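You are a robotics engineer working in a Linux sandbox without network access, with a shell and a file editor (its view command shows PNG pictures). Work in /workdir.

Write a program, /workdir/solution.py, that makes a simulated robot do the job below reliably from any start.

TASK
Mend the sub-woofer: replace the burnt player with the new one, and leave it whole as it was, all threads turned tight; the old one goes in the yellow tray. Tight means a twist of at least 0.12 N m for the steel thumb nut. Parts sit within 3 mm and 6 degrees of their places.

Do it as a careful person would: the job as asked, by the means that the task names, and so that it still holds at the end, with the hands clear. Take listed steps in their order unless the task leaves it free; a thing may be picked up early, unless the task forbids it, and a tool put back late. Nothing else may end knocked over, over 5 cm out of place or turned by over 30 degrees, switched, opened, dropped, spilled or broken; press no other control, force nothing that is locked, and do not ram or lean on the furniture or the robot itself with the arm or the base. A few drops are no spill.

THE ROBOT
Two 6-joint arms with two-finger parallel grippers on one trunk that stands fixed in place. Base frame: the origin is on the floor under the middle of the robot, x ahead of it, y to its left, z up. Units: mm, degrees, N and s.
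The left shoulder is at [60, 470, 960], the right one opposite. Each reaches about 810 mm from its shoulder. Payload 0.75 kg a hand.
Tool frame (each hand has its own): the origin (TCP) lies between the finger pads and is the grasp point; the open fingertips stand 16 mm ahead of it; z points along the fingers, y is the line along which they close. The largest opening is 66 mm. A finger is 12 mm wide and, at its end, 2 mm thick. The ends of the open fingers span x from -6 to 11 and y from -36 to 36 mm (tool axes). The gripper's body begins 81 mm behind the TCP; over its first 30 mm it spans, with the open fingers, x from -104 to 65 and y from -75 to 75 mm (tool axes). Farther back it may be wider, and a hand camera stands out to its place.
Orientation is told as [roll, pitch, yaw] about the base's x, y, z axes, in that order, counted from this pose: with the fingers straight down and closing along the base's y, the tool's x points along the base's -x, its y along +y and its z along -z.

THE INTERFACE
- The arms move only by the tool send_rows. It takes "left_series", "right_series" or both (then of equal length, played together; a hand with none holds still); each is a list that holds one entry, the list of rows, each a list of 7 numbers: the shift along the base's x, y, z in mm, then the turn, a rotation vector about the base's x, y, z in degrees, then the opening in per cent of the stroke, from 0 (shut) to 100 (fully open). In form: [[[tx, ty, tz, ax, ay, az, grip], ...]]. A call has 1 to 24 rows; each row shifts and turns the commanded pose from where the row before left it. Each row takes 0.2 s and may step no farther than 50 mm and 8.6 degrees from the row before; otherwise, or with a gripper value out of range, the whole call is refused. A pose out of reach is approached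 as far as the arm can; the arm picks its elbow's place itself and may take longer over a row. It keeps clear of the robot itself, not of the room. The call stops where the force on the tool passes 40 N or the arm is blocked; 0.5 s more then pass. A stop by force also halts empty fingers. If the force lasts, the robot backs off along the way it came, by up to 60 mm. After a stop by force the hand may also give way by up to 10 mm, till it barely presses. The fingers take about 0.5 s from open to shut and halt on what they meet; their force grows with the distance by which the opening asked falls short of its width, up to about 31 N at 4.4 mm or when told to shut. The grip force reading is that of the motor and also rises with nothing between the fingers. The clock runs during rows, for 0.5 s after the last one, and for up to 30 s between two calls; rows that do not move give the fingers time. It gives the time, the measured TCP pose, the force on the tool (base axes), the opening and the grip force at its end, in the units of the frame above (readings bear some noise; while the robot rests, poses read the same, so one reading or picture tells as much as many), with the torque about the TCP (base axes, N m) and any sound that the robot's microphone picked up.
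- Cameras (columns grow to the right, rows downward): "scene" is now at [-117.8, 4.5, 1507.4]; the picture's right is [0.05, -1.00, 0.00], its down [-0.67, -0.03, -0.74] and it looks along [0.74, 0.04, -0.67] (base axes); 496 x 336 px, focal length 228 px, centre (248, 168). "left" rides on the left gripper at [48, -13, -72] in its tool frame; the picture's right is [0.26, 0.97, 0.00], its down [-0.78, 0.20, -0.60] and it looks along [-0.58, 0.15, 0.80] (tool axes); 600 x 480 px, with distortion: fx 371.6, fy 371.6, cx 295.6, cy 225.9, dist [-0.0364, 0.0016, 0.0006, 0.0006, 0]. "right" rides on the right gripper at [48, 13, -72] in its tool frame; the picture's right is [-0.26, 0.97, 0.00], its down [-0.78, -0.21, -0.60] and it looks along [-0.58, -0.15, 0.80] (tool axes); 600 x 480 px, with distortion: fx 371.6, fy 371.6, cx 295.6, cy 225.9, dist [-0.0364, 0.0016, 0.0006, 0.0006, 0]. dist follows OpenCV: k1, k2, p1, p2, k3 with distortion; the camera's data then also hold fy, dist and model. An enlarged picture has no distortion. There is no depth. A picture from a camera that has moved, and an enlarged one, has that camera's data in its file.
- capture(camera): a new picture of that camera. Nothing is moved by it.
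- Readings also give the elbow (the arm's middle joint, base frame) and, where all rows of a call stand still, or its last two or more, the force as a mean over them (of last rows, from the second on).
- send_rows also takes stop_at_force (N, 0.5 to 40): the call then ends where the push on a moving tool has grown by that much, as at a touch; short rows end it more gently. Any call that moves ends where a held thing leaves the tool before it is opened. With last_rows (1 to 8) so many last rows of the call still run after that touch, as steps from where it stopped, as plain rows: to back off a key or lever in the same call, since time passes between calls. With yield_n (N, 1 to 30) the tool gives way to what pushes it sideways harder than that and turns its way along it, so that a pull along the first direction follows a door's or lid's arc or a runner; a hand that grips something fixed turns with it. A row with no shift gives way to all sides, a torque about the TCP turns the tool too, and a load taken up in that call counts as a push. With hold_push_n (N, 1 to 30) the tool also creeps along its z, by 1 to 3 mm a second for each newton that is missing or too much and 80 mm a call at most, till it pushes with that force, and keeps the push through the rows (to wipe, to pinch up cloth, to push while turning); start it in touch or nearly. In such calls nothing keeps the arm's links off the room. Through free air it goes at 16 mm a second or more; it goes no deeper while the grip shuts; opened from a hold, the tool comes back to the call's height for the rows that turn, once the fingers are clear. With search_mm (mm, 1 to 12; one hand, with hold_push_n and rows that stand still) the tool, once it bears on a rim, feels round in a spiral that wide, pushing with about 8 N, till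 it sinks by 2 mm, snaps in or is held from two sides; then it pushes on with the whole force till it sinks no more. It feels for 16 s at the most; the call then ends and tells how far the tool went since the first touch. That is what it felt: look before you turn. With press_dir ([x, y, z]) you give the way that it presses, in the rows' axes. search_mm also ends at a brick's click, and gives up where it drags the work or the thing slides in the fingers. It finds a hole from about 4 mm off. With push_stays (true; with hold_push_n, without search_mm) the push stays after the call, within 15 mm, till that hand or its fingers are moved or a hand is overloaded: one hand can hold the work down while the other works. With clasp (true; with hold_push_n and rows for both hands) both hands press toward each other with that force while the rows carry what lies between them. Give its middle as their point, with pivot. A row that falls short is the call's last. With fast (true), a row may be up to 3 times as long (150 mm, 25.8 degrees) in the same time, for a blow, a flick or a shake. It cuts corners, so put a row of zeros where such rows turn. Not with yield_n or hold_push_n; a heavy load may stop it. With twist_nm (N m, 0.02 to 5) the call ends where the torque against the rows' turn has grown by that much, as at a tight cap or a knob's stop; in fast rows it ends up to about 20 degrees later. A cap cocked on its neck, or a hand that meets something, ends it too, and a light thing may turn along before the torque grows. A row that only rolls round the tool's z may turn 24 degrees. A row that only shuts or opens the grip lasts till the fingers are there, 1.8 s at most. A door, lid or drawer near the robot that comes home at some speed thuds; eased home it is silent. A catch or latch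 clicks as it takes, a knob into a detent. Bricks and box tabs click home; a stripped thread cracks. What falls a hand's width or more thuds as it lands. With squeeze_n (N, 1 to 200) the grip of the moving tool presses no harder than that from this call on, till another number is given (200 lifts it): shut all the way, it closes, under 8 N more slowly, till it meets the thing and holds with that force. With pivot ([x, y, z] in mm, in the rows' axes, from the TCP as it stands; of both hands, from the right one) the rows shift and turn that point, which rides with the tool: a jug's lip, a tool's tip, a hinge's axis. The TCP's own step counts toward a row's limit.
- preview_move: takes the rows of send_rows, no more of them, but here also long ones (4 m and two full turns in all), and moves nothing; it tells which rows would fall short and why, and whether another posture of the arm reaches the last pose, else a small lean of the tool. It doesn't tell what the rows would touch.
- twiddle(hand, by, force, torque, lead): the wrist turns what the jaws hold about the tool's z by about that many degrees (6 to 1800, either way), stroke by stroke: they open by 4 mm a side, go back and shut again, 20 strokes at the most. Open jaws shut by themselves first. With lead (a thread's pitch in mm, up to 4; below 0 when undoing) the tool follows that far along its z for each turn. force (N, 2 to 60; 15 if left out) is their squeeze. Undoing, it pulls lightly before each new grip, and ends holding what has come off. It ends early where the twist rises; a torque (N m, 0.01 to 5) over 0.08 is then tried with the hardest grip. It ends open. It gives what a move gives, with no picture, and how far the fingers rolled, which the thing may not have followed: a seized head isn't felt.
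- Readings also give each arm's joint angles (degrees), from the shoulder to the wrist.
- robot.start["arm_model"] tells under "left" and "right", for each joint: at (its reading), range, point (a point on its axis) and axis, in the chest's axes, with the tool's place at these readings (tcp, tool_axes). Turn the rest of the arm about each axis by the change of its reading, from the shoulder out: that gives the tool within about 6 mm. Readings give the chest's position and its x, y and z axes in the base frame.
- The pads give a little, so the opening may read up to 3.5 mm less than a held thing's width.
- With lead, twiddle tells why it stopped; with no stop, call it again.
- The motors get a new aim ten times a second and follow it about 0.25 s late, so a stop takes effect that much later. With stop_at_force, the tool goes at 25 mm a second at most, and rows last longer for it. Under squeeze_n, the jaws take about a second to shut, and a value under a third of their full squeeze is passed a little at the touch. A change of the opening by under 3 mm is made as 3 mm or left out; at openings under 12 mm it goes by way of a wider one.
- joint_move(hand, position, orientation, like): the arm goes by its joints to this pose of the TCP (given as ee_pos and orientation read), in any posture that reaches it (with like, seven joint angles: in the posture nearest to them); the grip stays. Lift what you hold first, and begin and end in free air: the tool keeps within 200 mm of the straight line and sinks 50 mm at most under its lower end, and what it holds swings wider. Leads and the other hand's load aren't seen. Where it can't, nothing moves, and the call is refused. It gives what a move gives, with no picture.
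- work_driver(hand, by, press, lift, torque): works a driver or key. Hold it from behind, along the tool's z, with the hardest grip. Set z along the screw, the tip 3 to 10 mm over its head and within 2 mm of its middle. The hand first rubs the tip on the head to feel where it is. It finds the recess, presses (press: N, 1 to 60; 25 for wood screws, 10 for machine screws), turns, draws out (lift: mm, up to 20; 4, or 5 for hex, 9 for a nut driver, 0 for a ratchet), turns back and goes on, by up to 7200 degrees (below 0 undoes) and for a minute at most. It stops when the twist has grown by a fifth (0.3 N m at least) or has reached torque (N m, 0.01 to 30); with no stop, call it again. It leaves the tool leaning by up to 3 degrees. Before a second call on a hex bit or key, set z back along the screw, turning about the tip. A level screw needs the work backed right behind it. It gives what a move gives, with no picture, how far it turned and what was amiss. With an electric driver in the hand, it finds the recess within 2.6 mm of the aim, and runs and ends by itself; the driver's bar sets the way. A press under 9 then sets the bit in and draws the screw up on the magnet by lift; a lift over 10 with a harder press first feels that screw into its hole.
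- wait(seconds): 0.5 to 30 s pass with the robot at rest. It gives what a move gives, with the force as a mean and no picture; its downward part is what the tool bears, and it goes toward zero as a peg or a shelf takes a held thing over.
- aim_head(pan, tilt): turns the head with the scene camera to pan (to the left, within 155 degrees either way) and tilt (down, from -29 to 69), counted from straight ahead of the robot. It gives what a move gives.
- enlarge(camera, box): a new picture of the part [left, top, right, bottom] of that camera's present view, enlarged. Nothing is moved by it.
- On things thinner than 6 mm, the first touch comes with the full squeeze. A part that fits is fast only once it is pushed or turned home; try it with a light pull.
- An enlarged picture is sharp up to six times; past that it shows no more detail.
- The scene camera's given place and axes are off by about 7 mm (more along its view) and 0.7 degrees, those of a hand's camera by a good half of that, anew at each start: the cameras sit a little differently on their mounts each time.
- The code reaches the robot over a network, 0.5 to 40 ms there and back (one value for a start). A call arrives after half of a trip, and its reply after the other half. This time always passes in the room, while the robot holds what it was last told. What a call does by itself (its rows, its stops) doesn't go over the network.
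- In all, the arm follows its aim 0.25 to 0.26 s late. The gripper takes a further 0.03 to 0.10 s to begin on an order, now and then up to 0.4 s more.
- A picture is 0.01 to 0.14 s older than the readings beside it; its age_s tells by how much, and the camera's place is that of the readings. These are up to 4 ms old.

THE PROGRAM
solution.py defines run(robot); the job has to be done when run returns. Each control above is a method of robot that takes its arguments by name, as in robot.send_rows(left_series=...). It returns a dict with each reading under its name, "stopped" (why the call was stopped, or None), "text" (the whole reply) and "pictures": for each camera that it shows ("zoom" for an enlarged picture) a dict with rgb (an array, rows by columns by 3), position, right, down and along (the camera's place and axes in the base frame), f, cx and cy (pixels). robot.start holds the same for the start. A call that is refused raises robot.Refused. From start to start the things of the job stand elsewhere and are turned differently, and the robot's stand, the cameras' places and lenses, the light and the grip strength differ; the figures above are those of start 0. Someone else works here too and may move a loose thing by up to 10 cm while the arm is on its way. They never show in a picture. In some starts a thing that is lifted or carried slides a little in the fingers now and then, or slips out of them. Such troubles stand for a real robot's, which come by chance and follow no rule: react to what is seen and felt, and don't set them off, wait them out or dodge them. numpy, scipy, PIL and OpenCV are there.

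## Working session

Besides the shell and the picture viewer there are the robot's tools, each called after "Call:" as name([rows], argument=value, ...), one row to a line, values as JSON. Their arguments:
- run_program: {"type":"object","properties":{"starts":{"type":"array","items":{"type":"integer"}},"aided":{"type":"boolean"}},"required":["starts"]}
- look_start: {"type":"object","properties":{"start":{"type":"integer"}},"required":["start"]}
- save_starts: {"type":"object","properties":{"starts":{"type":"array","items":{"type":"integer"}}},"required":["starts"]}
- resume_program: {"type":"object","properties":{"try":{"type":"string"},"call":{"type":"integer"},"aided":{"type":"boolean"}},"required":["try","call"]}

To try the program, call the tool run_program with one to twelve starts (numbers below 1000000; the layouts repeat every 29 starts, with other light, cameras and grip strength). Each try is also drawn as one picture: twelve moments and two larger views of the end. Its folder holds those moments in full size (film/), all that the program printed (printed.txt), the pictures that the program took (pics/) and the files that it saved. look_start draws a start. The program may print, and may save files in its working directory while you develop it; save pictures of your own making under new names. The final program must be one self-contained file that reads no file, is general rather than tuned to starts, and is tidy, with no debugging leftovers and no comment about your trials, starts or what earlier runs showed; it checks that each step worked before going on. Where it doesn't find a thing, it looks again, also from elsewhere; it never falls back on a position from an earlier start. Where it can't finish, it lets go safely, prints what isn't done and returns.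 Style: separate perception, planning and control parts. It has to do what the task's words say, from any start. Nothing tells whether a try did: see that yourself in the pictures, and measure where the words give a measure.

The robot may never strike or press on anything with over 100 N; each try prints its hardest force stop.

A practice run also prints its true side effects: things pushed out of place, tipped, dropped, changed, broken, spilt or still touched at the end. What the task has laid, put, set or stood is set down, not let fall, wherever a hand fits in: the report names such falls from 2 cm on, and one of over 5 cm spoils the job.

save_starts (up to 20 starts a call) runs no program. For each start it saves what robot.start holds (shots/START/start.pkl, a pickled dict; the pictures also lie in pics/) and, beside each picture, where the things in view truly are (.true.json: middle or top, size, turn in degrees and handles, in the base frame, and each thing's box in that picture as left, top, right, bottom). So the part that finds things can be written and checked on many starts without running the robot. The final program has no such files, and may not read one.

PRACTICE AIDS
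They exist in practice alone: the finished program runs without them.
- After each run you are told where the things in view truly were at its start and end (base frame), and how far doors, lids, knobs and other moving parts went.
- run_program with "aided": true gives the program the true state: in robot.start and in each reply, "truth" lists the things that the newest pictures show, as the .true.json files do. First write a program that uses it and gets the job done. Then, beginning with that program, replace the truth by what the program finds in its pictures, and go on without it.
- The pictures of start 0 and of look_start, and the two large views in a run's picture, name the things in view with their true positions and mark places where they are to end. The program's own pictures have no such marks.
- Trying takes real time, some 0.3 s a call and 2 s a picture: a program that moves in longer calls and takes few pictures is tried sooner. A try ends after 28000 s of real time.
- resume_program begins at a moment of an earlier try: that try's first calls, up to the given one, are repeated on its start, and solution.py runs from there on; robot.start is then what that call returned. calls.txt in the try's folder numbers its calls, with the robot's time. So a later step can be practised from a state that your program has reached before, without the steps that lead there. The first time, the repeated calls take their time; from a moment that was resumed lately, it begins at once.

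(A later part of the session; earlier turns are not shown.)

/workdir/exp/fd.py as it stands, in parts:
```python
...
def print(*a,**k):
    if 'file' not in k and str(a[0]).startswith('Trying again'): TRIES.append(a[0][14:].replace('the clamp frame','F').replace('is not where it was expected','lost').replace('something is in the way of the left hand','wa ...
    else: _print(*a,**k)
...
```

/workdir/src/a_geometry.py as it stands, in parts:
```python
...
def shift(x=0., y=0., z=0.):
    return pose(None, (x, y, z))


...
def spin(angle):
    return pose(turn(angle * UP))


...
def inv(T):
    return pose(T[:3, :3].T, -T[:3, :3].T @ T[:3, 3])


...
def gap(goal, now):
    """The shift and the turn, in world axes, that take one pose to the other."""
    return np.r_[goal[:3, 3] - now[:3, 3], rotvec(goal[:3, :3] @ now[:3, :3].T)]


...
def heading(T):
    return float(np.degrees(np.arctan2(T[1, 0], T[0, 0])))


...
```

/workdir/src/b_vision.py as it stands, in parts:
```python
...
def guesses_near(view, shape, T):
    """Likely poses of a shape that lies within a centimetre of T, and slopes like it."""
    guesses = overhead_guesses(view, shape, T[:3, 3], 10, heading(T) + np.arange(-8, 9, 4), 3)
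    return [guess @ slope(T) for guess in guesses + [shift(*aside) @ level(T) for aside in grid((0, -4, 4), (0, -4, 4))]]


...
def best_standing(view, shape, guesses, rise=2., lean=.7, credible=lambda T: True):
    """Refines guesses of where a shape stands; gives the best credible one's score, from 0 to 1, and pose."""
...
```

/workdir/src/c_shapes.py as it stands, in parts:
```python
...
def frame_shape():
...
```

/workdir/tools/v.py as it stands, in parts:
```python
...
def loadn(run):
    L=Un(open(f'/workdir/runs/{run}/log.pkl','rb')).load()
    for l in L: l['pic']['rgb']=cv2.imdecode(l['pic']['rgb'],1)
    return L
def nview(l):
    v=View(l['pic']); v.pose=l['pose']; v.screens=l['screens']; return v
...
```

View /workdir/view/a.jpg

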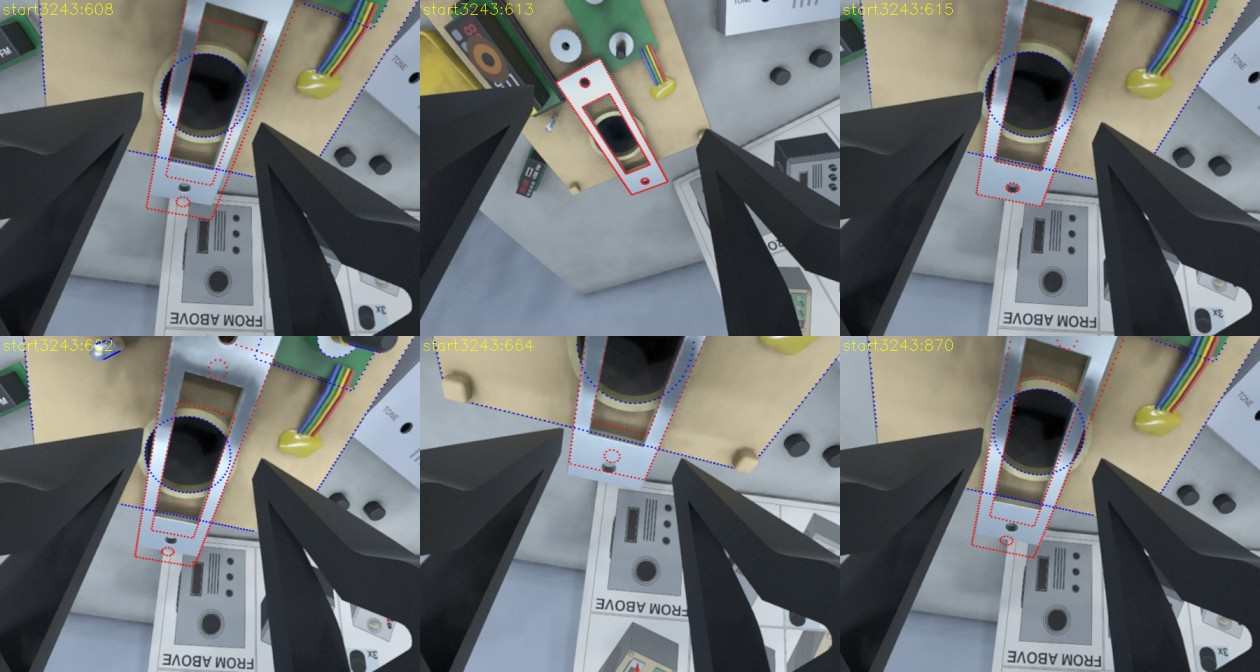

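```bash
cd /workdir && grep -n "def colour_match" -B22 -A22 src/b_vision.py | cut -c1-140; grep -n "def frame_shape" -A16 src/c_shapes.py; grep -n "def nut_shape" -A10 src/c_shapes.py; grep -n "def paint" -A8 src/b_vision.py; cat > /tmp/h13.py <<'EOF'
exec(open('/workdir/tools/v.py').read())
sh=frame_shape(); cm=colour_match
for l in loadn('073_start3243'):
    if l['n'] in (608,613,615,622,629,636,643,650,657,664,863,870,877) and l['tag'].endswith('left'):
        v=nview(l); t=[t for t in l['truth'] if 'clamp' in t['name'] and 'centre' in t][0]
        T=shift(*(l['box']@shift(61,2,115.7))[:3,3])@spin(heading(l['box']))
        g=guesses_near(v,sh,T)
        colour_match=cm; s,A=best_standing(v,sh,g)
        colour_match=lambda *a:1.; s2,B=best_standing(v,sh,g)
        print(l['n'],'%.2f'%s,gap(A,T)[:3],'| no colour %.2f'%s2,gap(B,T)[:3],'colour %.2f'%cm(v,sh,inv(v.pose)@B))
EOF
python3 /tmp/h13.py
```

```text
285-    _, pixels, normals, signs = outline(view, shape, T)
286-    if len(pixels) < 8:
287-        return []
288-    some = thinned(len(pixels), 300)
289-    pixels, normals, signs = pixels[some], normals[some], signs[some]
290-    cells, spare = int(reach / cell) + 1, 30
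291-    maps = np.pad(edge_maps(view.rgb, cell), [(0, 0)] + [(cells + spare,) * 2] * 2, constant_values=.15)
292-    middle, peaks = pixels.mean(0), []
293-    for roll in rolls:
294-        R = turn(roll * UP)[:2, :2]
295-        corners = np.round(((pixels - middle) @ R.T + middle) / cell).astype(int) + spare
296-        score = sum(maps[k, y:y + 2 * cells + 1, x:x + 2 * cells + 1]
297-                    for k, (x, y) in zip(sectors(normals @ R.T, signs), corners))
298-        peaks += [(score[y, x], roll, (x - cells) * cell, (y - cells) * cell)
299-                  for y, x in np.argwhere(score >= cv2.dilate(score, np.ones((5, 5))))]
300-    guesses = []
301-    for _, roll, dx, dy in sorted(peaks, reverse=True)[:keep]:
302-        old, new = view.rays([middle, middle + (dx, dy)])
303-        guesses.append(pose(turn(np.degrees(np.cross(old, new))) @ turn(roll * old)) @ T)
304-    return guesses
305-
306-
307:def colour_match(view, shape, T):
308-    """How well the picture bears out the colours of a shape at T: the worst of them counts."""
309-    points = apply(T, shape.spots)
310-    pixels = view.project(points)
311-    seen = view.inside(pixels) & ~view.screened(points) & ~shape.hides(shape.spots, inv(T)[:3, 3])
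312-    if not seen.any():
313-        return 1.
314-    found = colours([cv2.getRectSubPix(view.rgb, (3, 3), tuple(map(float, pixel))).mean((0, 1))
315-                     for pixel in pixels[seen]], view.white)
316-    tints = shape.tints[seen]
317-    return min(1., min(float(found[tint, tints == tint].mean()) for tint in set(tints)) / .7)
318-
319-
320-class Stencil:
321-    """The edges and colours of a shape's upper face, to be slid over a picture as seen from above."""
322-
323-    def __init__(self, view, shape, centre, radius, cell=3):
324-        face = max(np.unique(shape.points[:, 2]), key=lambda z: np.sum(np.abs(shape.points[:, 2] - z) < 1))
325-        some = np.flatnonzero(np.abs(shape.points[:, 2] - face) < 5)
326-        some, painted = some[thinned(len(some), 140)], np.abs(shape.spots[:, 2] - face) < 20
327-        self.marks = np.r_[shape.points[some], shape.spots[painted]]
328-        self.tangents, self.signs, self.tints = shape.tangents[some], shape.signs[some], shape.tints[painted]
329-        self.weights = np.r_[np.full(len(some), 1 / len(some)), np.full(painted.sum(), .6 / max(painted.sum(), 1))]
111:def frame_shape():
112-    shape = Shape(2.)
113-    shape.rect(-63, 63, -19, 19, 4.5)
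114-    shape.rect(-37.5, 37.5, -12.3, 12.3, 4.5)
115-    for side in (-1, 1):
116-        shape.circle(53 * side, 0, 4.5, 3.6)
117-        shape.block(-63, 63, *sorted((12.3 * side, 19 * side)), 0, 4.5)
118-        shape.block(*sorted((37.5 * side, 63 * side)), -19, 19, 0, 4.5)
119-    shape.paint(GREY, grid((-56, -44, 44, 56), (-11, 11)), 4.5)
120-    return shape
121-
122-
123-def player_shape(new):
124-    shape = Shape(1.5)
125-    shape.rect(-34.9, 34.9, -10.6, 10.6, 33)
126-    shape.block(-34.9, 34.9, -10.6, 10.6, 9, 33)
127-    shape.rect(-42, 42, -15, 15, 9)
101:def nut_shape():
102-    shape = Shape(1.)
103-    shape.circle(0, 0, 12, 10.6)
104-    shape.circle(0, 0, 3, 10.6)
105-    shape.circle(0, 0, 12, 2.75)
106-    shape.post(0, 0, 0, 12, 10.6)
107-    shape.paint(GREY, ring(6.5, 8), 12)
108-    return shape
109-
110-
111-def frame_shape():
140:    def paint(self, tint, places, z):
141-        self.spots = np.r_[self.spots, np.c_[places, np.full(len(places), z)]]
142-        self.tints = np.r_[self.tints, [tint] * len(places)]
143-
144-    def hull(self, normals, offsets):
145-        """A convex solid: all points p with normals @ p <= offsets."""
146-        self.hulls.append((np.array(normals, float), np.array(offsets, float) - .15))
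147-
148-    def block(self, x0, x1, y0, y1, z0, z1):
608 0.18 [ 1.02453575  5.23769434 -0.33380119] | no colour 0.75 [ 0.94968116 -1.49442942  0.06527413] colour 0.23
613 0.84 [-0.37312639 -0.31166537 -0.40931201] | no colour 0.86 [-0.37312639 -0.31166537 -0.40931201] colour 0.98
615 0.26 [12.62331684  0.05383029 -0.13901018] | no colour 0.73 [-0.16013423  0.07603883  0.0570838 ] colour 0.16
622 0.31 [12.14530334 -0.03189752 -0.38018274] | no colour 0.75 [ 0.48011249 -0.01908811 -0.19406132] colour 0.33
629 0.34 [13.00273759  0.01886936 -0.14379346] | no colour 0.73 [ 0.36929658  0.05433422 -0.06889855] colour 0.32
636 0.22 [12.49562301  0.34741302 -0.51607747] | no colour 0.73 [-0.12296371  0.31447303  0.10820045] colour 0.18
643 0.39 [13.44753528 -0.14903354 -0.02556131] | no colour 0.70 [ 0.54203306 -0.04638346 -0.28444895] colour 0.18
650 0.31 [12.67696655  0.48323422 -0.44037084] | no colour 0.76 [-0.19748417  0.45766053  0.0872243 ] colour 0.08
657 0.35 [13.2139481   0.20549919 -0.40451237] | no colour 0.74 [ 0.50937616  0.22503579 -0.31383755] colour 0.15
664 0.45 [-5.86848776 -0.0863819   0.12260104] | no colour 0.69 [ 0.77461149 -0.02907915 -0.26647005] colour 0.30
863 0.41 [-3.05322395 -4.03253824 -0.22386457] | no colour 0.78 [ 2.52542375 -4.04185076  0.06971043] colour 0.18
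870 0.15 [ 2.02114054  2.53161011 -0.23634191] | no colour 0.73 [ 2.04507661 -4.1933437  -0.07312539] colour 0.15
877 0.14 [-1.26363539 -3.95592342 -0.23960431] | no colour 0.73 [ 1.574366   -3.9483166  -0.05318713] colour 0.18
```

```bash
cd /workdir && ls && cmp solution.py old/final_069.py && echo same && wc -l src/* && cat /tmp/h13.py
```

```text
__pycache__
dev.py
exp
mk.sh
old
pics
runs
shots
solution.py
src
start0
tools
view
vis0.py
same
   108 src/a_geometry.py
   419 src/b_vision.py
   152 src/c_shapes.py
   151 src/d_world.py
   148 src/e_model.py
    50 src/f_ground.py
   408 src/g_plan.py
   294 src/h_hand.py
   287 src/i_eyes.py
   294 src/j_skills.py
   210 src/k_job.py
  2521 total
exec(open('/workdir/tools/v.py').read())
sh=frame_shape(); cm=colour_match
for l in loadn('073_start3243'):
    if l['n'] in (608,613,615,622,629,636,643,650,657,664,863,870,877) and l['tag'].endswith('left'):
        v=nview(l); t=[t for t in l['truth'] if 'clamp' in t['name'] and 'centre' in t][0]
        T=shift(*(l['box']@shift(61,2,115.7))[:3,3])@spin(heading(l['box']))
        g=guesses_near(v,sh,T)
        colour_match=cm; s,A=best_standing(v,sh,g)
        colour_match=lambda *a:1.; s2,B=best_standing(v,sh,g)
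        print(l['n'],'%.2f'%s,gap(A,T)[:3],'| no colour %.2f'%s2,gap(B,T)[:3],'colour %.2f'%cm(v,sh,inv(v.pose)@B))
```

```bash
cd /workdir && cat src/i_eyes.py
```

```text
# ======================================================================================
# Looking: taking pictures from the right places, and keeping the beliefs up to date
# ======================================================================================

TABLE_GUESS = 740.
FOUND, SURE = .42, .6  # the least scores at which a thing counts as seen, and as found where it wasn't expected


class Eyes:
    def __init__(self, robot, bench, hands, calibration):
        self.robot, self.bench, self.hands, self.calibration = robot, bench, hands, calibration
        self.scene_fix = np.eye(4)  # brings the scene camera into line with the hands

    # ---- pictures

    def zoomed(self, camera, view, points):
        """An enlarged picture of these points (camera frame), if they are in the camera's view."""
        pixels, size = view.project(points), (view.width, view.height)
        low, high = np.clip(pixels.min(0), 0, size), np.clip(pixels.max(0), 0, size)
        if (high - low).min() < 20:
            return view
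        return View(self.robot.enlarge(camera=camera, box=[int(value) for value in (*low, *high)])["pictures"]["zoom"])

    def scene(self, centre, reach):
        view = View(self.robot.capture(camera="scene")["pictures"]["scene"])
        corners = centre + grid((-1, 1), (-1, 1), (0, 1)) * np.r_[np.broadcast_to(reach, 2), 40]
        view = self.zoomed("scene", view, apply(inv(self.scene_fix @ view.read), corners))
        view.pose = self.scene_fix @ view.read
        return view

    def through(self, hand, of_load=False):
        view, mount = View(self.robot.capture(camera=hand.side)["pictures"][hand.side]), self.calibration.mount(hand.side)
        view.pose = hand.pose @ mount
        view.screens.append((finger_shape(hand.opening, .7), inv(mount)))
        if hand.load and not of_load:
            view.screens.append((hand.load.shape, inv(mount) @ hand.load.local))
        return view

    def look_at(self, hand, target, distance, roll=0., lean=0.):
        tool = viewpoint(hand.arm, hand.told_mount, target, distance, roll, lean)
        while apply(tool, TIP * UP)[2] < self.bench.table + CRUISE + 10:
            distance += 10
            tool = viewpoint(hand.arm, hand.told_mount, target, distance, roll, lean)
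        hand.grip = 100.
        hand.travel(tool)
        return self.through(hand)

    def views_around(self, centre):
        """Views for a search, nearest first, each with the middle and the radius of what it covers."""
        for hand in self.hands.values():
            hand.retire()
        centre = np.r_[centre[:2], self.bench.table]
        tiles = sorted(grid((330, 560), np.arange(-460, 461, 230), [centre[2]]), key=lambda tile: norm(tile - centre))
        for tile in [centre] + tiles:
            yield self.scene(tile, 170), tile, 135
        for tile in [centre] + tiles[:6]:
            for hand in sorted(self.hands.values(), key=lambda hand: norm(tile - hand.arm.shoulder)):
                if 330 < norm(tile - hand.arm.shoulder) < 800 and not hand.load:
                    view = self.look_at(hand, tile, 340)
                    hand.retire()
                    yield view, tile, 150

    # ---- the sub-woofer

    def spot_woofer(self, view, centre, radius, rise):
        shape = self.bench.assembly()
        score, T = best_standing(view, shape, overhead_guesses(view, shape, centre, radius, range(0, 360, 4)), rise)
        return level(T) if score > FOUND - .07 else None

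    def survey(self):
        """Finds the things of the job, gauges both arms against the sub-woofer and maps the table."""
        for hand in self.hands.values():
            hand.restate_aim()
            hand.retire()
        for pan in (0, 35, -35):
            self.robot.aim_head(pan=pan, tilt=52)
            middle = apply(spin(pan), (460, 0, TABLE_GUESS))
            wide = self.scene(middle, (280, 600))
            box = self.spot_woofer(wide, middle, 400, 3)
            if box is not None:
                box = self.spot_woofer(self.scene(apply(box, DECK * UP), 150), box[:3, 3], 40, 5)
            if box is not None:
                break
        else:
            raise Mishap("the sub-woofer was not found")
        self.calibration.state[-4:] = *box[:3, 3], heading(box)
        for hand in sorted(self.hands.values(), key=lambda hand: norm(box[:3, 3] - hand.arm.shoulder)):
            self.gauge(hand)
        self.scene_fix = self.calibration.box() @ inv(box) @ self.scene_fix
        wide.pose = self.scene_fix @ wide.read
        middle[2] = self.bench.table
        for part in (self.bench.tray, self.bench.new):
            self.seek(part, part.pose[:3, 3] if self.spot(wide, part, middle, 400) else middle)
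        self.bench.ground = ground_map(wide, self.bench.resting(), self.bench.table)

    def gauge(self, hand):
        """Learns where the camera sits from the fingers, then the arm's errors from several views."""
        stations = (280, 0, 0), (230, 55, 5), (230, -55, 5), (190, 0, 25), (170, 0, 0)
        best = 0.
        for station in stations:
            self.look_at(hand, apply(self.calibration.box(), PANEL_TOP * UP), *station)
            views, shapes = [], []
            for opening in (36, Hand.STROKE):
                hand.set_grip(opening)
                views.insert(0, View(self.robot.capture(camera=hand.side)["pictures"][hand.side]))
                shapes.insert(0, finger_shape(hand.opening))
            score, seen = fit_fingers(views, shapes, inv(hand.told_mount))
            if score > best:
                best, self.calibration.mounts[hand.side] = score, inv(seen)
            if best > .6:
                break
        for station in stations:
            self.sight(hand, self.look_at(hand, apply(self.calibration.box(), PANEL_TOP * UP), *station), 0)
        hand.retire()

    def sight(self, hand, view=None, doubt=1.5):
        """Measures the sub-woofer from a hand's camera. It may have slid by `doubt` mm, or been moved."""
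        whole, shape, calibration = view or self.through(hand), self.bench.assembly(), self.calibration
        view = whole.behind(part for part in self.bench.parts if part.carrier is self.bench.woofer and not part.seated)
        frame = inv(calibration.mount(hand.side))

        def best_fit(reach):
            expected = inv(view.pose) @ calibration.box()
            starts = [expected] + (swivel_guesses(view, shape, expected, reach) if reach else [])
            return max((refine(view, shape, expected, frame, (20, 20, 20, 6, 6, 6) if not doubt else (8, 8, 3, 1, 1, 4), start)
                        for start in starts), key=lambda fit: fit.merit)

        fit = best_fit(0)
        if fit.merit < .62 or not doubt:
            fit = best_fit(70)
        if fit.merit < FOUND:
            box = self.spot_woofer(view, calibration.box()[:3, 3], 140, 2)
            if box is not None:
                calibration.move_box(box)
                fit = best_fit(20)
        if fit.merit < FOUND:
            raise Lost(self.bench.woofer)
        sighting = hand.side, hand.read, hand.joints, fit, frame
        calibration.doubt_box(doubt, doubt / 2)
        if calibration.surprise(*sighting) > 6:
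            calibration.doubt_box(15, 6)
        calibration.learn(*sighting)
        whole.pose = hand.pose @ calibration.mount(hand.side)
        return whole

    def inspect(self, hand):
        """Measures the sub-woofer from where all of it is in view."""
        self.sight(hand, self.look_at(hand, apply(self.calibration.box(), PANEL_TOP * UP), 210))

    # ---- loose parts

    def accept(self, view, part, guesses, rise, lean=.7, least=FOUND):
        """Takes the best of the guesses for the part's place, if the picture bears it out.
        Less will do where it is just as believed, so that a part may be half hidden."""
        def credible(T):
            facing = T[:3, 2] @ unit(view.pose[:3, 3] - T[:3, 3])  # seen edge-on, a flat part suits any straight line
            return part not in self.bench.flat or facing > .35 and self.bench.may_rest(part, T)

        others = [other.pose[:3, 3] for other in self.bench.resting(part) if other.width == part.width]
        guesses = [guess for guess in guesses if all(norm(guess[:3, 3] - other) > 14 for other in others)]
        score, T = best_standing(view, part.shape, guesses, rise, lean, credible)
        unmoved = T is not None and part.pose is not None and norm(gap(T, part.pose)[:6 if part.period else 3]) < 4
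        if score < least - .12 * unmoved:
            return False
        T = level(T) @ slope(T) if part in self.bench.flat else level(T)
        if part.pose is not None and part.period < 360:
            change = heading(T) - heading(part.pose)
            T = T @ spin((wrap(change, part.period) if part.period else 0) - change)
        aboard = T[2, 3] > self.bench.table + DECK - 10 and part is not self.bench.panel
        part.place(T, self.bench.woofer if aboard else None)
        return True

    def spot(self, view, part, centre, radius):
        """Looks for a part that stands within the radius of the centre and at its level, or that lies as before."""
        guesses = overhead_guesses(view, part.shape, centre, radius, np.arange(0, part.period or 1, 5))
        if part.pose is not None:
            guesses.append(level(pose(part.pose[:3, :3], np.r_[part.pose[:2, 3], centre[2]])))
        if part not in self.bench.flat:
            return self.accept(view, part, guesses, .3)
        return self.accept(view, part, guesses + guesses_near(view, part.shape, part.pose), 1, 2, (FOUND + SURE) / 2)

    def search(self, view, part, centre, radius):
        """Looks for a part at every level over a place of the table, and for a flat one also askew."""
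        if part not in self.bench.flat:
            return any(self.spot(view, part, centre + floor * UP, radius) for floor in self.bench.floors(part))
        centres = [centre + height * UP for height in (0, 28, 55, DECK + 2, DECK + 25)]
        guesses = askew_guesses(view, part.shape, centres, radius, np.arange(0, part.period, 5))
        if part is self.bench.panel:
            return self.accept(view, part, guesses, 10, 8) or self.overturned(view, centre, radius)
        return self.accept(view, part, guesses, 10, 8, SURE)

    def overturned(self, view, centre, radius):
        """Tells whether the face panel lies on its face near a place of the table."""
        hollow = self.bench.hollow
        guesses = overhead_guesses(view, hollow.shape, centre + 8 * UP, radius + 80, range(0, 360, 5))
        if not self.accept(view, hollow, guesses, 6, 6):
            return False
        self.bench.panel.place(hollow.pose @ OVERTURN)
        return True

    def confirm(self, hand, part):
        """Measures a thing from close by, where it is believed to be."""
        view = self.through(hand)
        if self.bench.woofer in (part, part.carrier):
            view = self.sight(hand, view).behind(player for player in (self.bench.old, self.bench.new) if player.seated)
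        loose = part is not self.bench.woofer and not part.seated
        if loose and not self.accept(view, part, guesses_near(view, part.shape, part.pose), 2):
            raise Lost(part)

    def locate(self, hand, part):
        """Looks for a part from well above the place where it was last seen."""
        place = self.bench.footing(part)
        if not self.spot(self.look_at(hand, place + part.height * UP, 200 + part.half[0]), part, place, 120):
            raise Lost(part)

    def review(self, near):
        """Has the scene camera check the loose things that someone may have moved to or from a place."""
        for part in (self.bench.tray, self.bench.new):
            place = self.bench.footing(part)
            if part.carrier is None and norm(place - near) < 300 and not self.spot(self.scene(place, 170), part, place, 120):
                self.seek(part, place)

    def find_again(self, part):
        """Looks for a thing that has gone: from over its last place, then over the way it came, then everywhere."""
        bench, place = self.bench, part.pose[:3, 3]
        hand = min(self.hands.values(), key=lambda hand: norm(hand.pose[:3, 3] - place))
        if hand.load:
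            return self.seek(part, place)
        if part is not bench.panel and norm(bench.off_seat(part)[:2]) < 30 and self.in_seat(hand, part):
            return
        centres = [np.r_[place[:2], bench.table]]
        if part.source is not None and norm((part.source - place)[:2]) > 140:
            centres.append(np.r_[(part.source + place)[:2] / 2, bench.table])
        if not any(self.search(self.look_at(hand, centre + 50 * UP, 230 + part.half[0], *station), part, centre, 120)
                   for centre in centres for station in ((0, 0), (60, 10), (-60, 10))):
            self.seek(part, place)
        off = bench.off_seat(part)
        if norm(off[:2]) < 12 and (not part.period or part is bench.panel and off[2] < 6):
            bench.seat(part, THREAD_LENGTH * (part in bench.nuts))

    def in_seat(self, hand, part):
        """Finds the sub-woofer anew, and tells whether the part is in its seat there."""
        bench, place = self.bench, part.pose
        try:
            view = self.sight(hand, self.look_at(hand, np.r_[place[:2, 3], bench.table + DECK], 190))
        except Lost:
            self.seek(bench.woofer, place[:3, 3])
            return True
        if part is bench.woofer:
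            return True
        if not part.seated:
            bench.seat(part, THREAD_LENGTH * (part in bench.nuts))
        score, T = best_standing(view, part.shape, [part.pose])
        if score < FOUND - .1 or norm(gap(T, part.pose)[:3]) > 3:
            part.place(place)
        return part.seated

    def seek(self, part, near):
        """Searches the whole table for a thing."""
        for view, centre, radius in self.views_around(near):
            if part is self.bench.woofer:
                box = self.spot_woofer(view, centre, radius + 100, 2)
                if box is not None:
                    return self.calibration.move_box(box)
            elif self.search(view, part, centre, radius):
                return
        raise Mishap(f"the {part.name} was not found")

    def check_load(self, hand, part, held, standing=False):
        """How a part sits between the fingers. One view tells little of its depth, but while the
        part is still standing its height is known, and later it can only have slid downward."""
        view, camera = self.through(hand, of_load=True), inv(self.calibration.mount(hand.side))
        pads = shift(1.5, 0, TIP - 4)
        if standing:
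            spread, starts = (2.5, .6, .15, .4, .6, 1.5), grid((0, -3, 3), [0], [0], [0])
        elif part is self.bench.panel:
            spread, starts = (1, .3, 2, 2, 5, 4), grid([0], (0, 3), (0, -5, 5), (0, -3, 3, -6, 6))
        elif part.period:
            spread, starts = (2, .3, 2, 1, 5, 1.5), grid((0, -3, 3), (0, 3, 6), (0, -5, 5), [0])
        else:
            spread, starts = (.3, .2, 1, .2, .4, 1), grid([0], (0, 2.5, 5), [0], [0])
        starts = [camera @ pads @ motion((x, 0, z, 0, swing, roll)) @ inv(pads) @ held for x, z, swing, roll in starts]
        fit = max((refine(view, part.shape, camera @ held, camera @ pads, spread, start) for start in starts),
                  key=lambda fit: fit.merit)
        return inv(camera) @ fit.T if fit.merit > .37 else held
```

```bash
cd /workdir && cat src/b_vision.py
```

```text
# ======================================================================================
# Perception: fitting edge models to pictures
# ======================================================================================

class View:
    """A picture with its camera. `read` is the camera's pose as told, `pose` as believed."""

    def __init__(self, picture):
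        self.rgb = np.ascontiguousarray(picture["rgb"], np.uint8)
        self.height, self.width = self.rgb.shape[:2]
        self.focal = np.array([picture["f"], picture.get("fy", picture["f"])], float)
        self.centre = np.array([picture["cx"], picture["cy"]], float) - .5
        self.dist = np.array(picture.get("dist", np.zeros(5)), float)
        axes = np.column_stack([picture["right"], picture["down"], picture["along"]])
        self.read = pose(Rotation.from_matrix(axes).as_matrix(), picture["position"])
        self.pose = self.read
        self.screens = []  # (shape, pose in the camera) of things that hide others
        self.gradients = gradients(self.rgb, .8)
        self.white = float(np.percentile(self.rgb[::4, ::4].max(-1), 85))

    def project(self, points):
        """Pixels of points that are given in the camera's frame."""
        flat = points[..., :2] / np.maximum(points[..., 2:], 1.)
        x, y = flat[..., 0], flat[..., 1]
        r2 = np.minimum(x * x + y * y, 3.)
        k1, k2, p1, p2, k3 = self.dist
        k = 1 + r2 * (k1 + r2 * (k2 + r2 * k3))
        return np.stack([x * k + 2 * p1 * x * y + p2 * (r2 + 2 * x * x),
                         y * k + p1 * (r2 + 2 * y * y) + 2 * p2 * x * y], -1) * self.focal + self.centre

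    def pixels(self, points):
        """Pixels of points that are given in the world."""
        return self.project(apply(inv(self.pose), points))

    def rays(self, pixels):
        matrix = np.array([[self.focal[0], 0, self.centre[0]], [0, self.focal[1], self.centre[1]], [0, 0, 1]])
        flat = cv2.undistortPoints(np.asarray(pixels, float).reshape(-1, 1, 2), matrix, self.dist)
        return unit(np.c_[flat.reshape(-1, 2), np.ones(len(flat))])

    def inside(self, pixels, border=3):
        return (pixels > border).all(-1) & (pixels < np.array([self.width, self.height]) - 1 - border).all(-1)

    def screened(self, points):
        """Which points (camera frame) lie behind a known thing."""
        hidden = np.zeros(len(points), bool)
        for shape, T in self.screens:
            back = inv(T)
            hidden |= shape.hides(apply(back, points), back[:3, 3])
        return hidden

    def behind(self, parts):
        """The view of what these parts don't hide."""
        view = copy(self)
        view.screens = self.screens + [(part.shape, inv(self.pose) @ part.pose) for part in parts]
        return view

    def silhouettes(self):
        """The view with no edges but those between dark things and bright ones."""
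        view = copy(self)
        view.gradients = gradients(np.clip(self.rgb, .42 * self.white, .6 * self.white), .8)
        return view

    def overhead(self, xs, ys, level):
        """A level plane as seen from above (rows by ys, columns by xs), and where it is in sight."""
        x, y = np.meshgrid(xs, ys)
        points = apply(inv(self.pose), np.dstack([x, y, np.full(x.shape, level)]))
        pixels = self.project(points).astype(np.float32)
        crowding = (xs[1] - xs[0]) * self.focal[0] / max(np.median(points[..., 2]), 50)
        source = cv2.GaussianBlur(self.rgb, (0, 0), max(.4 * crowding, .3))
        sparse = points[::3, ::3]
        screened = self.screened(sparse.reshape(-1, 3)).reshape(sparse.shape[:2]).astype(np.uint8)
        screened = cv2.resize(cv2.dilate(screened, np.ones((3, 3))), x.shape[::-1]) > 0
        return (cv2.remap(source, pixels, None, cv2.INTER_LINEAR, borderMode=cv2.BORDER_REPLICATE),
                self.inside(pixels) & (points[..., 2] > 15) & ~screened)


DARK, GREY, YELLOW, GREEN = range(4)


def colours(rgb, white):
    """How much, from 0 to 1, pixels are of each of the colours above."""
    red, green, blue = np.moveaxis(np.asarray(rgb, np.float32) + 1, -1, 0)
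    most, least = np.maximum(np.maximum(red, green), blue), np.minimum(np.minimum(red, green), blue)
    return np.clip([(.84 - most / white) / .22, np.minimum((most / white - .32) / .25, (least / most - .74) / .08),
                    ((np.minimum(red, green) - blue) / most - .2) / .1,
                    (1 - np.maximum(red, blue) / green - .05) / .1], 0, 1)


def gradients(rgb, blur):
    smooth = cv2.GaussianBlur(rgb.astype(np.float32), (0, 0), blur)
    return cv2.Sobel(smooth, -1, 1, 0, scale=1 / 8), cv2.Sobel(smooth, -1, 0, 1, scale=1 / 8)


def edge_maps(rgb, cell):
    """Coarse maps of edge strength: 16 by the way to the bright side, then 8 for either side."""
    gx, gy = gradients(rgb, 1.1)
    channel = (gx * gx + gy * gy).argmax(-1)[..., None]
    gx, gy = (np.take_along_axis(g, channel, -1)[..., 0] for g in (gx, gy))
    power, angle = gx * gx + gy * gy, np.arctan2(gy, gx)
    maps = []
    for sector in range(16):
        along = np.maximum(np.cos(angle - np.float32(sector * np.pi / 8)), 0)
        strength = cv2.dilate(power / (power + 16) * along ** 8, np.ones((cell | 1, cell | 1)))
        maps.append(cv2.GaussianBlur(strength, (0, 0), .6 * cell)[::cell, ::cell])
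    return np.array(maps + [np.maximum(maps[k], maps[k + 8]) for k in range(8)])


class Shape:
    """A rigid thing: sampled edges, spots of known colour, and the solids that can hide them.

    An edge's sign is +1 where the inside of an outline is the brighter side, -1 where it is
    the darker one, and 0 where that depends on the light or the background."""

    def __init__(self, step):
        self.step = step
        self.points, self.tangents, self.signs = np.zeros((0, 3)), np.zeros((0, 3)), np.zeros(0)
        self.spots, self.tints = np.zeros((0, 3)), np.zeros(0, int)
        self.hulls, self.posts, self.flanks, self.corners, self.bores = [], [], [], [], []

    def _add(self, points, tangents, sign):
        self.points = np.r_[self.points, points]
        self.tangents = np.r_[self.tangents, tangents]
        self.signs = np.r_[self.signs, np.broadcast_to(sign, len(points))]

    def line(self, start, end, sign=0):
        start, end = np.array(start, float), np.array(end, float)
        count = max(1, int(norm(end - start) / self.step))
        self._add(start + np.outer((np.arange(count) + .5) / count, end - start),
                  np.tile(unit(end - start), (count, 1)), sign)

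    def rect(self, x0, x1, y0, y1, z, sign=0):
        corners = [(x0, y0, z), (x1, y0, z), (x1, y1, z), (x0, y1, z)]
        for k in range(4):
            self.line(corners[k - 1], corners[k], sign)

    def circle(self, x, y, z, radius, sign=0):
        cos, sin = ring(1, max(12, int(2 * np.pi * radius / self.step))).T
        self._add(np.c_[x + radius * cos, y + radius * sin, z + 0 * cos], np.c_[-sin, cos, 0 * cos], sign)

    def paint(self, tint, places, z):
        self.spots = np.r_[self.spots, np.c_[places, np.full(len(places), z)]]
        self.tints = np.r_[self.tints, [tint] * len(places)]

    def hull(self, normals, offsets):
        """A convex solid: all points p with normals @ p <= offsets."""
        self.hulls.append((np.array(normals, float), np.array(offsets, float) - .15))

    def block(self, x0, x1, y0, y1, z0, z1):
        self.hull(np.r_[np.eye(3), -np.eye(3)], [x1, y1, z1, -x0, -y0, -z0])
        self.corners.append(grid((x0, x1), (y0, y1), (z0, z1)))

    def post(self, x, y, z0, z1, radius, sign=None):
        """An upright cylinder; given a sign, its two flanks count as edges."""
        self.posts.append((x, y, z0 + .15, z1 - .15, radius - .15))
        self.corners.append(np.array([(x + dx, y + dy, z) for dx, dy in ring(radius, 12) for z in (z0, z1)]))
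        if sign is not None:
            self.flanks.append((x, y, z0, z1, radius, sign))

    def bore(self, x, y, z0, z1, radius):
        """An upright round hollow in the solids that is open at the top."""
        self.bores.append((x, y, z0, z1, radius))

    def join(self, other, place):
        x, y, z = place
        self._add(other.points + place, other.tangents, other.signs)
        self.corners += [corners + place for corners in other.corners]
        self.hulls += [(normals, offsets + normals @ place) for normals, offsets in other.hulls]
        self.posts += [tuple(np.add(post, (x, y, z, z, 0))) for post in other.posts]
        self.flanks += [tuple(np.add(flank, (x, y, z, z, 0, 0))) for flank in other.flanks]
        return self

    def hides(self, points, eye):
        way = eye - points + 1e-7
        hidden = np.zeros(len(points), bool)
        for normals, offsets in self.hulls:
            speed = way @ normals.T
            when = (offsets - points @ normals.T) / speed
            hidden |= np.where(speed < 0, when, 0).max(1, initial=0) < np.where(speed > 0, when, 1).min(1, initial=1)
        for x, y, z0, z1, radius in self.posts:
            off = points[:, :2] - (x, y)
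            a, b = (way[:, :2] ** 2).sum(1), (off * way[:, :2]).sum(1)
            root = np.sqrt(np.maximum(b * b - a * ((off * off).sum(1) - radius ** 2), 0))
            low, high = (z0 - points[:, 2]) / way[:, 2], (z1 - points[:, 2]) / way[:, 2]
            enter = np.maximum(np.maximum((-b - root) / a, np.minimum(low, high)), 0)
            hidden |= enter < np.minimum(np.minimum((-b + root) / a, np.maximum(low, high)), 1)
        for x, y, z0, z1, radius in self.bores:
            off = points[:, :2] - (x, y)
            ends = np.linalg.norm([off, off + way[:, :2] * (z1 - points[:, 2:]) / way[:, 2:]], axis=2)
            hidden &= (points[:, 2] < z0) | (ends.max(0) > radius)
        return hidden

    def edges(self, eye):
        """Points, tangents and signs of the edges that can be seen from the eye."""
        points, tangents, signs = [self.points], [self.tangents], [self.signs]
        for x, y, z0, z1, radius, sign in self.flanks:
            away = eye[:2] - (x, y)
            if norm(away) < 1.3 * radius:
                continue
            count = max(2, int(1.5 * (z1 - z0) / self.step))
            heights = z0 + (z1 - z0) * (np.arange(count) + .5) / count
            for side in (-1, 1):
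                angle = np.arctan2(away[1], away[0]) + side * np.arccos(radius / norm(away))
                points.append(np.outer(heights, UP) + (x + radius * np.cos(angle), y + radius * np.sin(angle), 0))
                tangents.append(np.tile(side * UP, (count, 1)))
                signs.append(np.full(count, sign))
        points, tangents, signs = map(np.concatenate, (points, tangents, signs))
        free = ~self.hides(points, eye)
        return points[free], tangents[free], signs[free]


class Fit:
    """A shape's pose in a camera, with how much of its outline the picture bears out."""

    def __init__(self, T, weights, covariance):
        self.T, self.covariance = T, covariance
        self.support, self.count = float(np.sum(weights)), len(weights)
        self.merit = self.support / (self.count + 10)


def outline(view, shape, T):
    """The visible edge points of a shape at T: places in the camera, pixels, normals, signs."""
    points, tangents, signs = shape.edges(inv(T)[:3, 3])
    points, tangents = apply(T, points), tangents @ T[:3, :3].T
    pixels = view.project(points)
    along = unit(view.project(points + .1 * tangents) - pixels)
    keep = (points[:, 2] > 15) & view.inside(pixels) & ~view.screened(points)
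    return points[keep], pixels[keep], np.c_[along[:, 1], -along[:, 0]][keep], signs[keep]


def nearest_edges(view, pixels, normals, signs, width):
    """For each edge point: how far along its normal the picture's edge lies, and a weight."""
    span, step = np.ceil(2.5 * width) + 1, .5 if width < 3 else 1.
    offsets = np.arange(-span, span + .1, step)
    at = (pixels[:, None] + offsets[None, :, None] * normals[:, None]).astype(np.float32)
    gx, gy = (cv2.remap(g, at[..., 0], at[..., 1], cv2.INTER_CUBIC) for g in view.gradients)
    nx, ny = normals[:, 0, None, None], normals[:, 1, None, None]
    across = gx * nx + gy * ny
    size = np.sqrt((across ** 2).mean(-1))
    parallel = np.sqrt(((gy * nx - gx * ny) ** 2).mean(-1)) < .5 * size + .5
    valid = (parallel & (across.sum(-1) * signs[:, None] >= 0))[:, 1:-1]
    before, here, after = size[:, :-2], size[:, 1:-1], size[:, 2:]
    peak = valid & (here > before) & (here >= after) & (here > 1.5)
    distance = offsets[1:-1] + step * np.clip(
        .5 * (before - after) / np.minimum(before - 2 * here + after, -1e-6), -.5, .5)
    weight = peak * here ** 2 / (here ** 2 + 12.) * np.exp(-.5 * (distance / width) ** 2)
    best = np.arange(len(pixels)), (weight * np.sqrt(here)).argmax(1)
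    return distance[best], weight[best]


def refine(view, shape, prior, frame, spread, start=None, widths=(6, 4, 3, 2, 1.5, 1, 1, 1)):
    """Fits a shape's pose in the camera. `spread` is the doubt about the prior pose: three
    shifts and three turns along the axes of `frame`, which is given in the camera too."""
    T = prior if start is None else start
    stiffness, back = np.asarray(spread, float) ** -2, inv(frame)
    for width in widths:
        points, pixels, normals, signs = outline(view, shape, T)
        if len(points) < 8:
            return Fit(T, [], np.diag(1 / stiffness))
        distance, weight = nearest_edges(view, pixels, normals, signs, width)
        change = back @ T @ inv(prior) @ frame
        state = gap(change, np.eye(4))
        rates = np.stack([((view.project(points + .05 * frame[:3, k]) - pixels) * normals).sum(1) / .05
                          for k in range(3)], 1)
        jacobian = np.c_[rates, np.radians(np.cross(apply(back, points) - state[:3], rates))]
        trust = weight / (.35 * width ** 2 * max(1, weight.sum() / 60))
        information = jacobian.T @ (jacobian * trust[:, None]) + np.diag(stiffness)
        step = np.linalg.solve(information, jacobian.T @ (trust * distance) - stiffness * state)
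        T = frame @ moved(change, step) @ back @ prior
    return Fit(T, weight, np.linalg.inv(information))


def sectors(normals, signs):
    """The index into the edge maps for each edge point."""
    normals = normals * np.where(signs < 0, -1, 1)[..., None]
    sector = np.round(np.arctan2(normals[..., 1], normals[..., 0]) * 8 / np.pi).astype(int) % 16
    return np.where(signs == 0, 16 + sector % 8, sector)


def thinned(count, most):
    return np.linspace(0, count - 1, min(count, most)).astype(int)


def swivel_guesses(view, shape, T, reach, rolls=(-5, 0, 5), keep=8, cell=3):
    """Poses of a shape that suit the picture if the camera looks up to `reach` pixels astray."""
    _, pixels, normals, signs = outline(view, shape, T)
    if len(pixels) < 8:
        return []
    some = thinned(len(pixels), 300)
    pixels, normals, signs = pixels[some], normals[some], signs[some]
    cells, spare = int(reach / cell) + 1, 30
    maps = np.pad(edge_maps(view.rgb, cell), [(0, 0)] + [(cells + spare,) * 2] * 2, constant_values=.15)
    middle, peaks = pixels.mean(0), []
    for roll in rolls:
        R = turn(roll * UP)[:2, :2]
        corners = np.round(((pixels - middle) @ R.T + middle) / cell).astype(int) + spare
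        score = sum(maps[k, y:y + 2 * cells + 1, x:x + 2 * cells + 1]
                    for k, (x, y) in zip(sectors(normals @ R.T, signs), corners))
        peaks += [(score[y, x], roll, (x - cells) * cell, (y - cells) * cell)
                  for y, x in np.argwhere(score >= cv2.dilate(score, np.ones((5, 5))))]
    guesses = []
    for _, roll, dx, dy in sorted(peaks, reverse=True)[:keep]:
        old, new = view.rays([middle, middle + (dx, dy)])
        guesses.append(pose(turn(np.degrees(np.cross(old, new))) @ turn(roll * old)) @ T)
    return guesses


def colour_match(view, shape, T):
    """How well the picture bears out the colours of a shape at T: the worst of them counts."""
    points = apply(T, shape.spots)
    pixels = view.project(points)
    seen = view.inside(pixels) & ~view.screened(points) & ~shape.hides(shape.spots, inv(T)[:3, 3])
    if not seen.any():
        return 1.
    found = colours([cv2.getRectSubPix(view.rgb, (3, 3), tuple(map(float, pixel))).mean((0, 1))
                     for pixel in pixels[seen]], view.white)
    tints = shape.tints[seen]
    return min(1., min(float(found[tint, tints == tint].mean()) for tint in set(tints)) / .7)


class Stencil:
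    """The edges and colours of a shape's upper face, to be slid over a picture as seen from above."""

    def __init__(self, view, shape, centre, radius, cell=3):
        face = max(np.unique(shape.points[:, 2]), key=lambda z: np.sum(np.abs(shape.points[:, 2] - z) < 1))
        some = np.flatnonzero(np.abs(shape.points[:, 2] - face) < 5)
        some, painted = some[thinned(len(some), 140)], np.abs(shape.spots[:, 2] - face) < 20
        self.marks = np.r_[shape.points[some], shape.spots[painted]]
        self.tangents, self.signs, self.tints = shape.tangents[some], shape.signs[some], shape.tints[painted]
        self.weights = np.r_[np.full(len(some), 1 / len(some)), np.full(painted.sum(), .6 / max(painted.sum(), 1))]
        self.eye, self.face = view.pose[:3, 3] - centre, face

        extent = np.linalg.norm(self.marks[:, :2], axis=1).max()
        self.size = max(extent / 24, 1.2)  # of a cell, in mm
        self.cells, self.spare = int(radius / self.size) + 1, int(1.4 * extent / self.size)
        steps = np.arange(-(self.cells + self.spare) * cell, (self.cells + self.spare) * cell + 1) * self.size / cell
        rgb, seen = view.overhead(centre[0] + steps, centre[1] + steps, centre[2] + face)
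        maps = np.r_[edge_maps(rgb, cell), colours(cv2.blur(rgb, (cell, cell))[::cell, ::cell], view.white)]
        maps[:, ~seen[::cell, ::cell]] = .15
        self.windows = np.lib.stride_tricks.sliding_window_view(maps.astype(np.float32), (2 * self.cells + 1,) * 2, (1, 2))

    def flattened(self, points):
        """Where the camera sees points on the level of the face."""
        return self.eye + (points - self.eye) * (self.face - self.eye[2]) / (points[:, 2:] - self.eye[2])

    def scores(self, R):
        """How well the shape, turned by R, suits each place."""
        marks, count = self.flattened(self.marks @ R.T), len(self.signs)
        along = self.flattened((self.marks[:count] + self.tangents) @ R.T) - marks[:count]
        layers = np.r_[sectors(along[:, 1::-1] * (-1, 1), self.signs), 24 + self.tints]
        x, y = np.clip(np.round(marks[:, :2] / self.size).astype(int) + self.spare, 0, 2 * self.spare).T
        return np.tensordot(self.weights.astype(np.float32), self.windows[layers, y, x], 1)

    def place(self, cell):
        return np.r_[(np.array(cell[::-1]) - self.cells) * self.size, 0]


def overhead_guesses(view, shape, centre, radius, headings, keep=10):
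    """Likely poses of a shape that stands on a level surface near the centre."""
    stencil = Stencil(view, shape, centre, radius)
    scores = np.array([stencil.scores(turn(angle * UP)) for angle in headings])
    best = scores.max(0)
    peaks = sorted(np.argwhere(best >= cv2.dilate(best, np.ones((7, 7)))), key=lambda at: -best[tuple(at)])
    return [shift(*centre + stencil.place((y, x))) @ spin(headings[scores[:, y, x].argmax()]) for y, x in peaks[:keep]]


def guesses_near(view, shape, T):
    """Likely poses of a shape that lies within a centimetre of T, and slopes like it."""
    guesses = overhead_guesses(view, shape, T[:3, 3], 10, heading(T) + np.arange(-8, 9, 4), 3)
    return [guess @ slope(T) for guess in guesses + [shift(*aside) @ level(T) for aside in grid((0, -4, 4), (0, -4, 4))]]


def askew_guesses(view, shape, centres, radius, headings, keep=150):
    """Likely poses of a flat shape that lies askew near one of the centres."""
    found = []
    for centre in centres:
        stencil = Stencil(view, shape, centre, radius)
        for roll, pitch in grid(np.arange(-60, 61, 15), np.arange(-30, 31, 15)):
            peaks = []
            for R in Rotation.from_euler("xyz", grid([roll], [pitch], headings), degrees=True).as_matrix():
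                if R[:, 2] @ unit(stencil.eye) > .45:
                    scores = stencil.scores(R)
                    peaks.append((scores.max(), stencil, R, centre + stencil.place(divmod(scores.argmax(), len(scores)))))
            found += sorted(peaks, key=lambda peak: -peak[0])[:2]
    guesses = []
    for _, stencil, R, place in sorted(found, key=lambda peak: -peak[0])[:keep]:
        seen, T = apply(inv(view.pose), place + stencil.flattened(stencil.marks @ R.T)), inv(view.pose) @ pose(R, place)
        rotation, place = cv2.solvePnPRefineLM(stencil.marks, seen[:, :2] / seen[:, 2:], np.eye(3), None,
                                               np.radians(rotvec(T)), T[:3, 3].copy())
        guesses.append(view.pose @ pose(turn(np.degrees(rotation.ravel())), place.ravel()))
    return guesses


def best_standing(view, shape, guesses, rise=2., lean=.7, credible=lambda T: True):
    """Refines guesses of where a shape stands; gives the best credible one's score, from 0 to 1, and pose."""
    best, back = (0., None), inv(view.pose)
    for guess in guesses:
        fit = refine(view, shape, back @ guess, back @ shift(*guess[:3, 3]), (10, 10, rise, lean, lean, 10),
                     widths=(4, 3, 2, 1.5, 1, 1))
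        score = fit.support / (fit.count + .1 * len(shape.points)) * colour_match(view, shape, fit.T)
        if score > best[0] and credible(view.pose @ fit.T):
            best = score, view.pose @ fit.T
    return best


def fit_fingers(views, shapes, told):
    """Fits the tool's pose in its camera to the fingers at several openings; gives a score and the pose."""
    def fit_all(views, T, widths):
        merits = []
        for view, shape in zip(views, shapes):
            fit = refine(view, shape, told, np.eye(4), (4, 4, 4, .4, .4, .4), T, widths)
            T, widths, merits = fit.T, widths[-3:], merits + [fit.merit]
        return np.mean(merits), T

    plain = [view.silhouettes() for view in views]
    score, T = max((fit_all(plain, told @ shift(*start), (12, 8, 6, 4, 3, 2, 1.5, 1.5))
                    for start in grid(*[(0, -6, 6)] * 3)), key=lambda found: found[0])
    return score, fit_all(views, T, (1.5, 1, 1, 1))[1]
```

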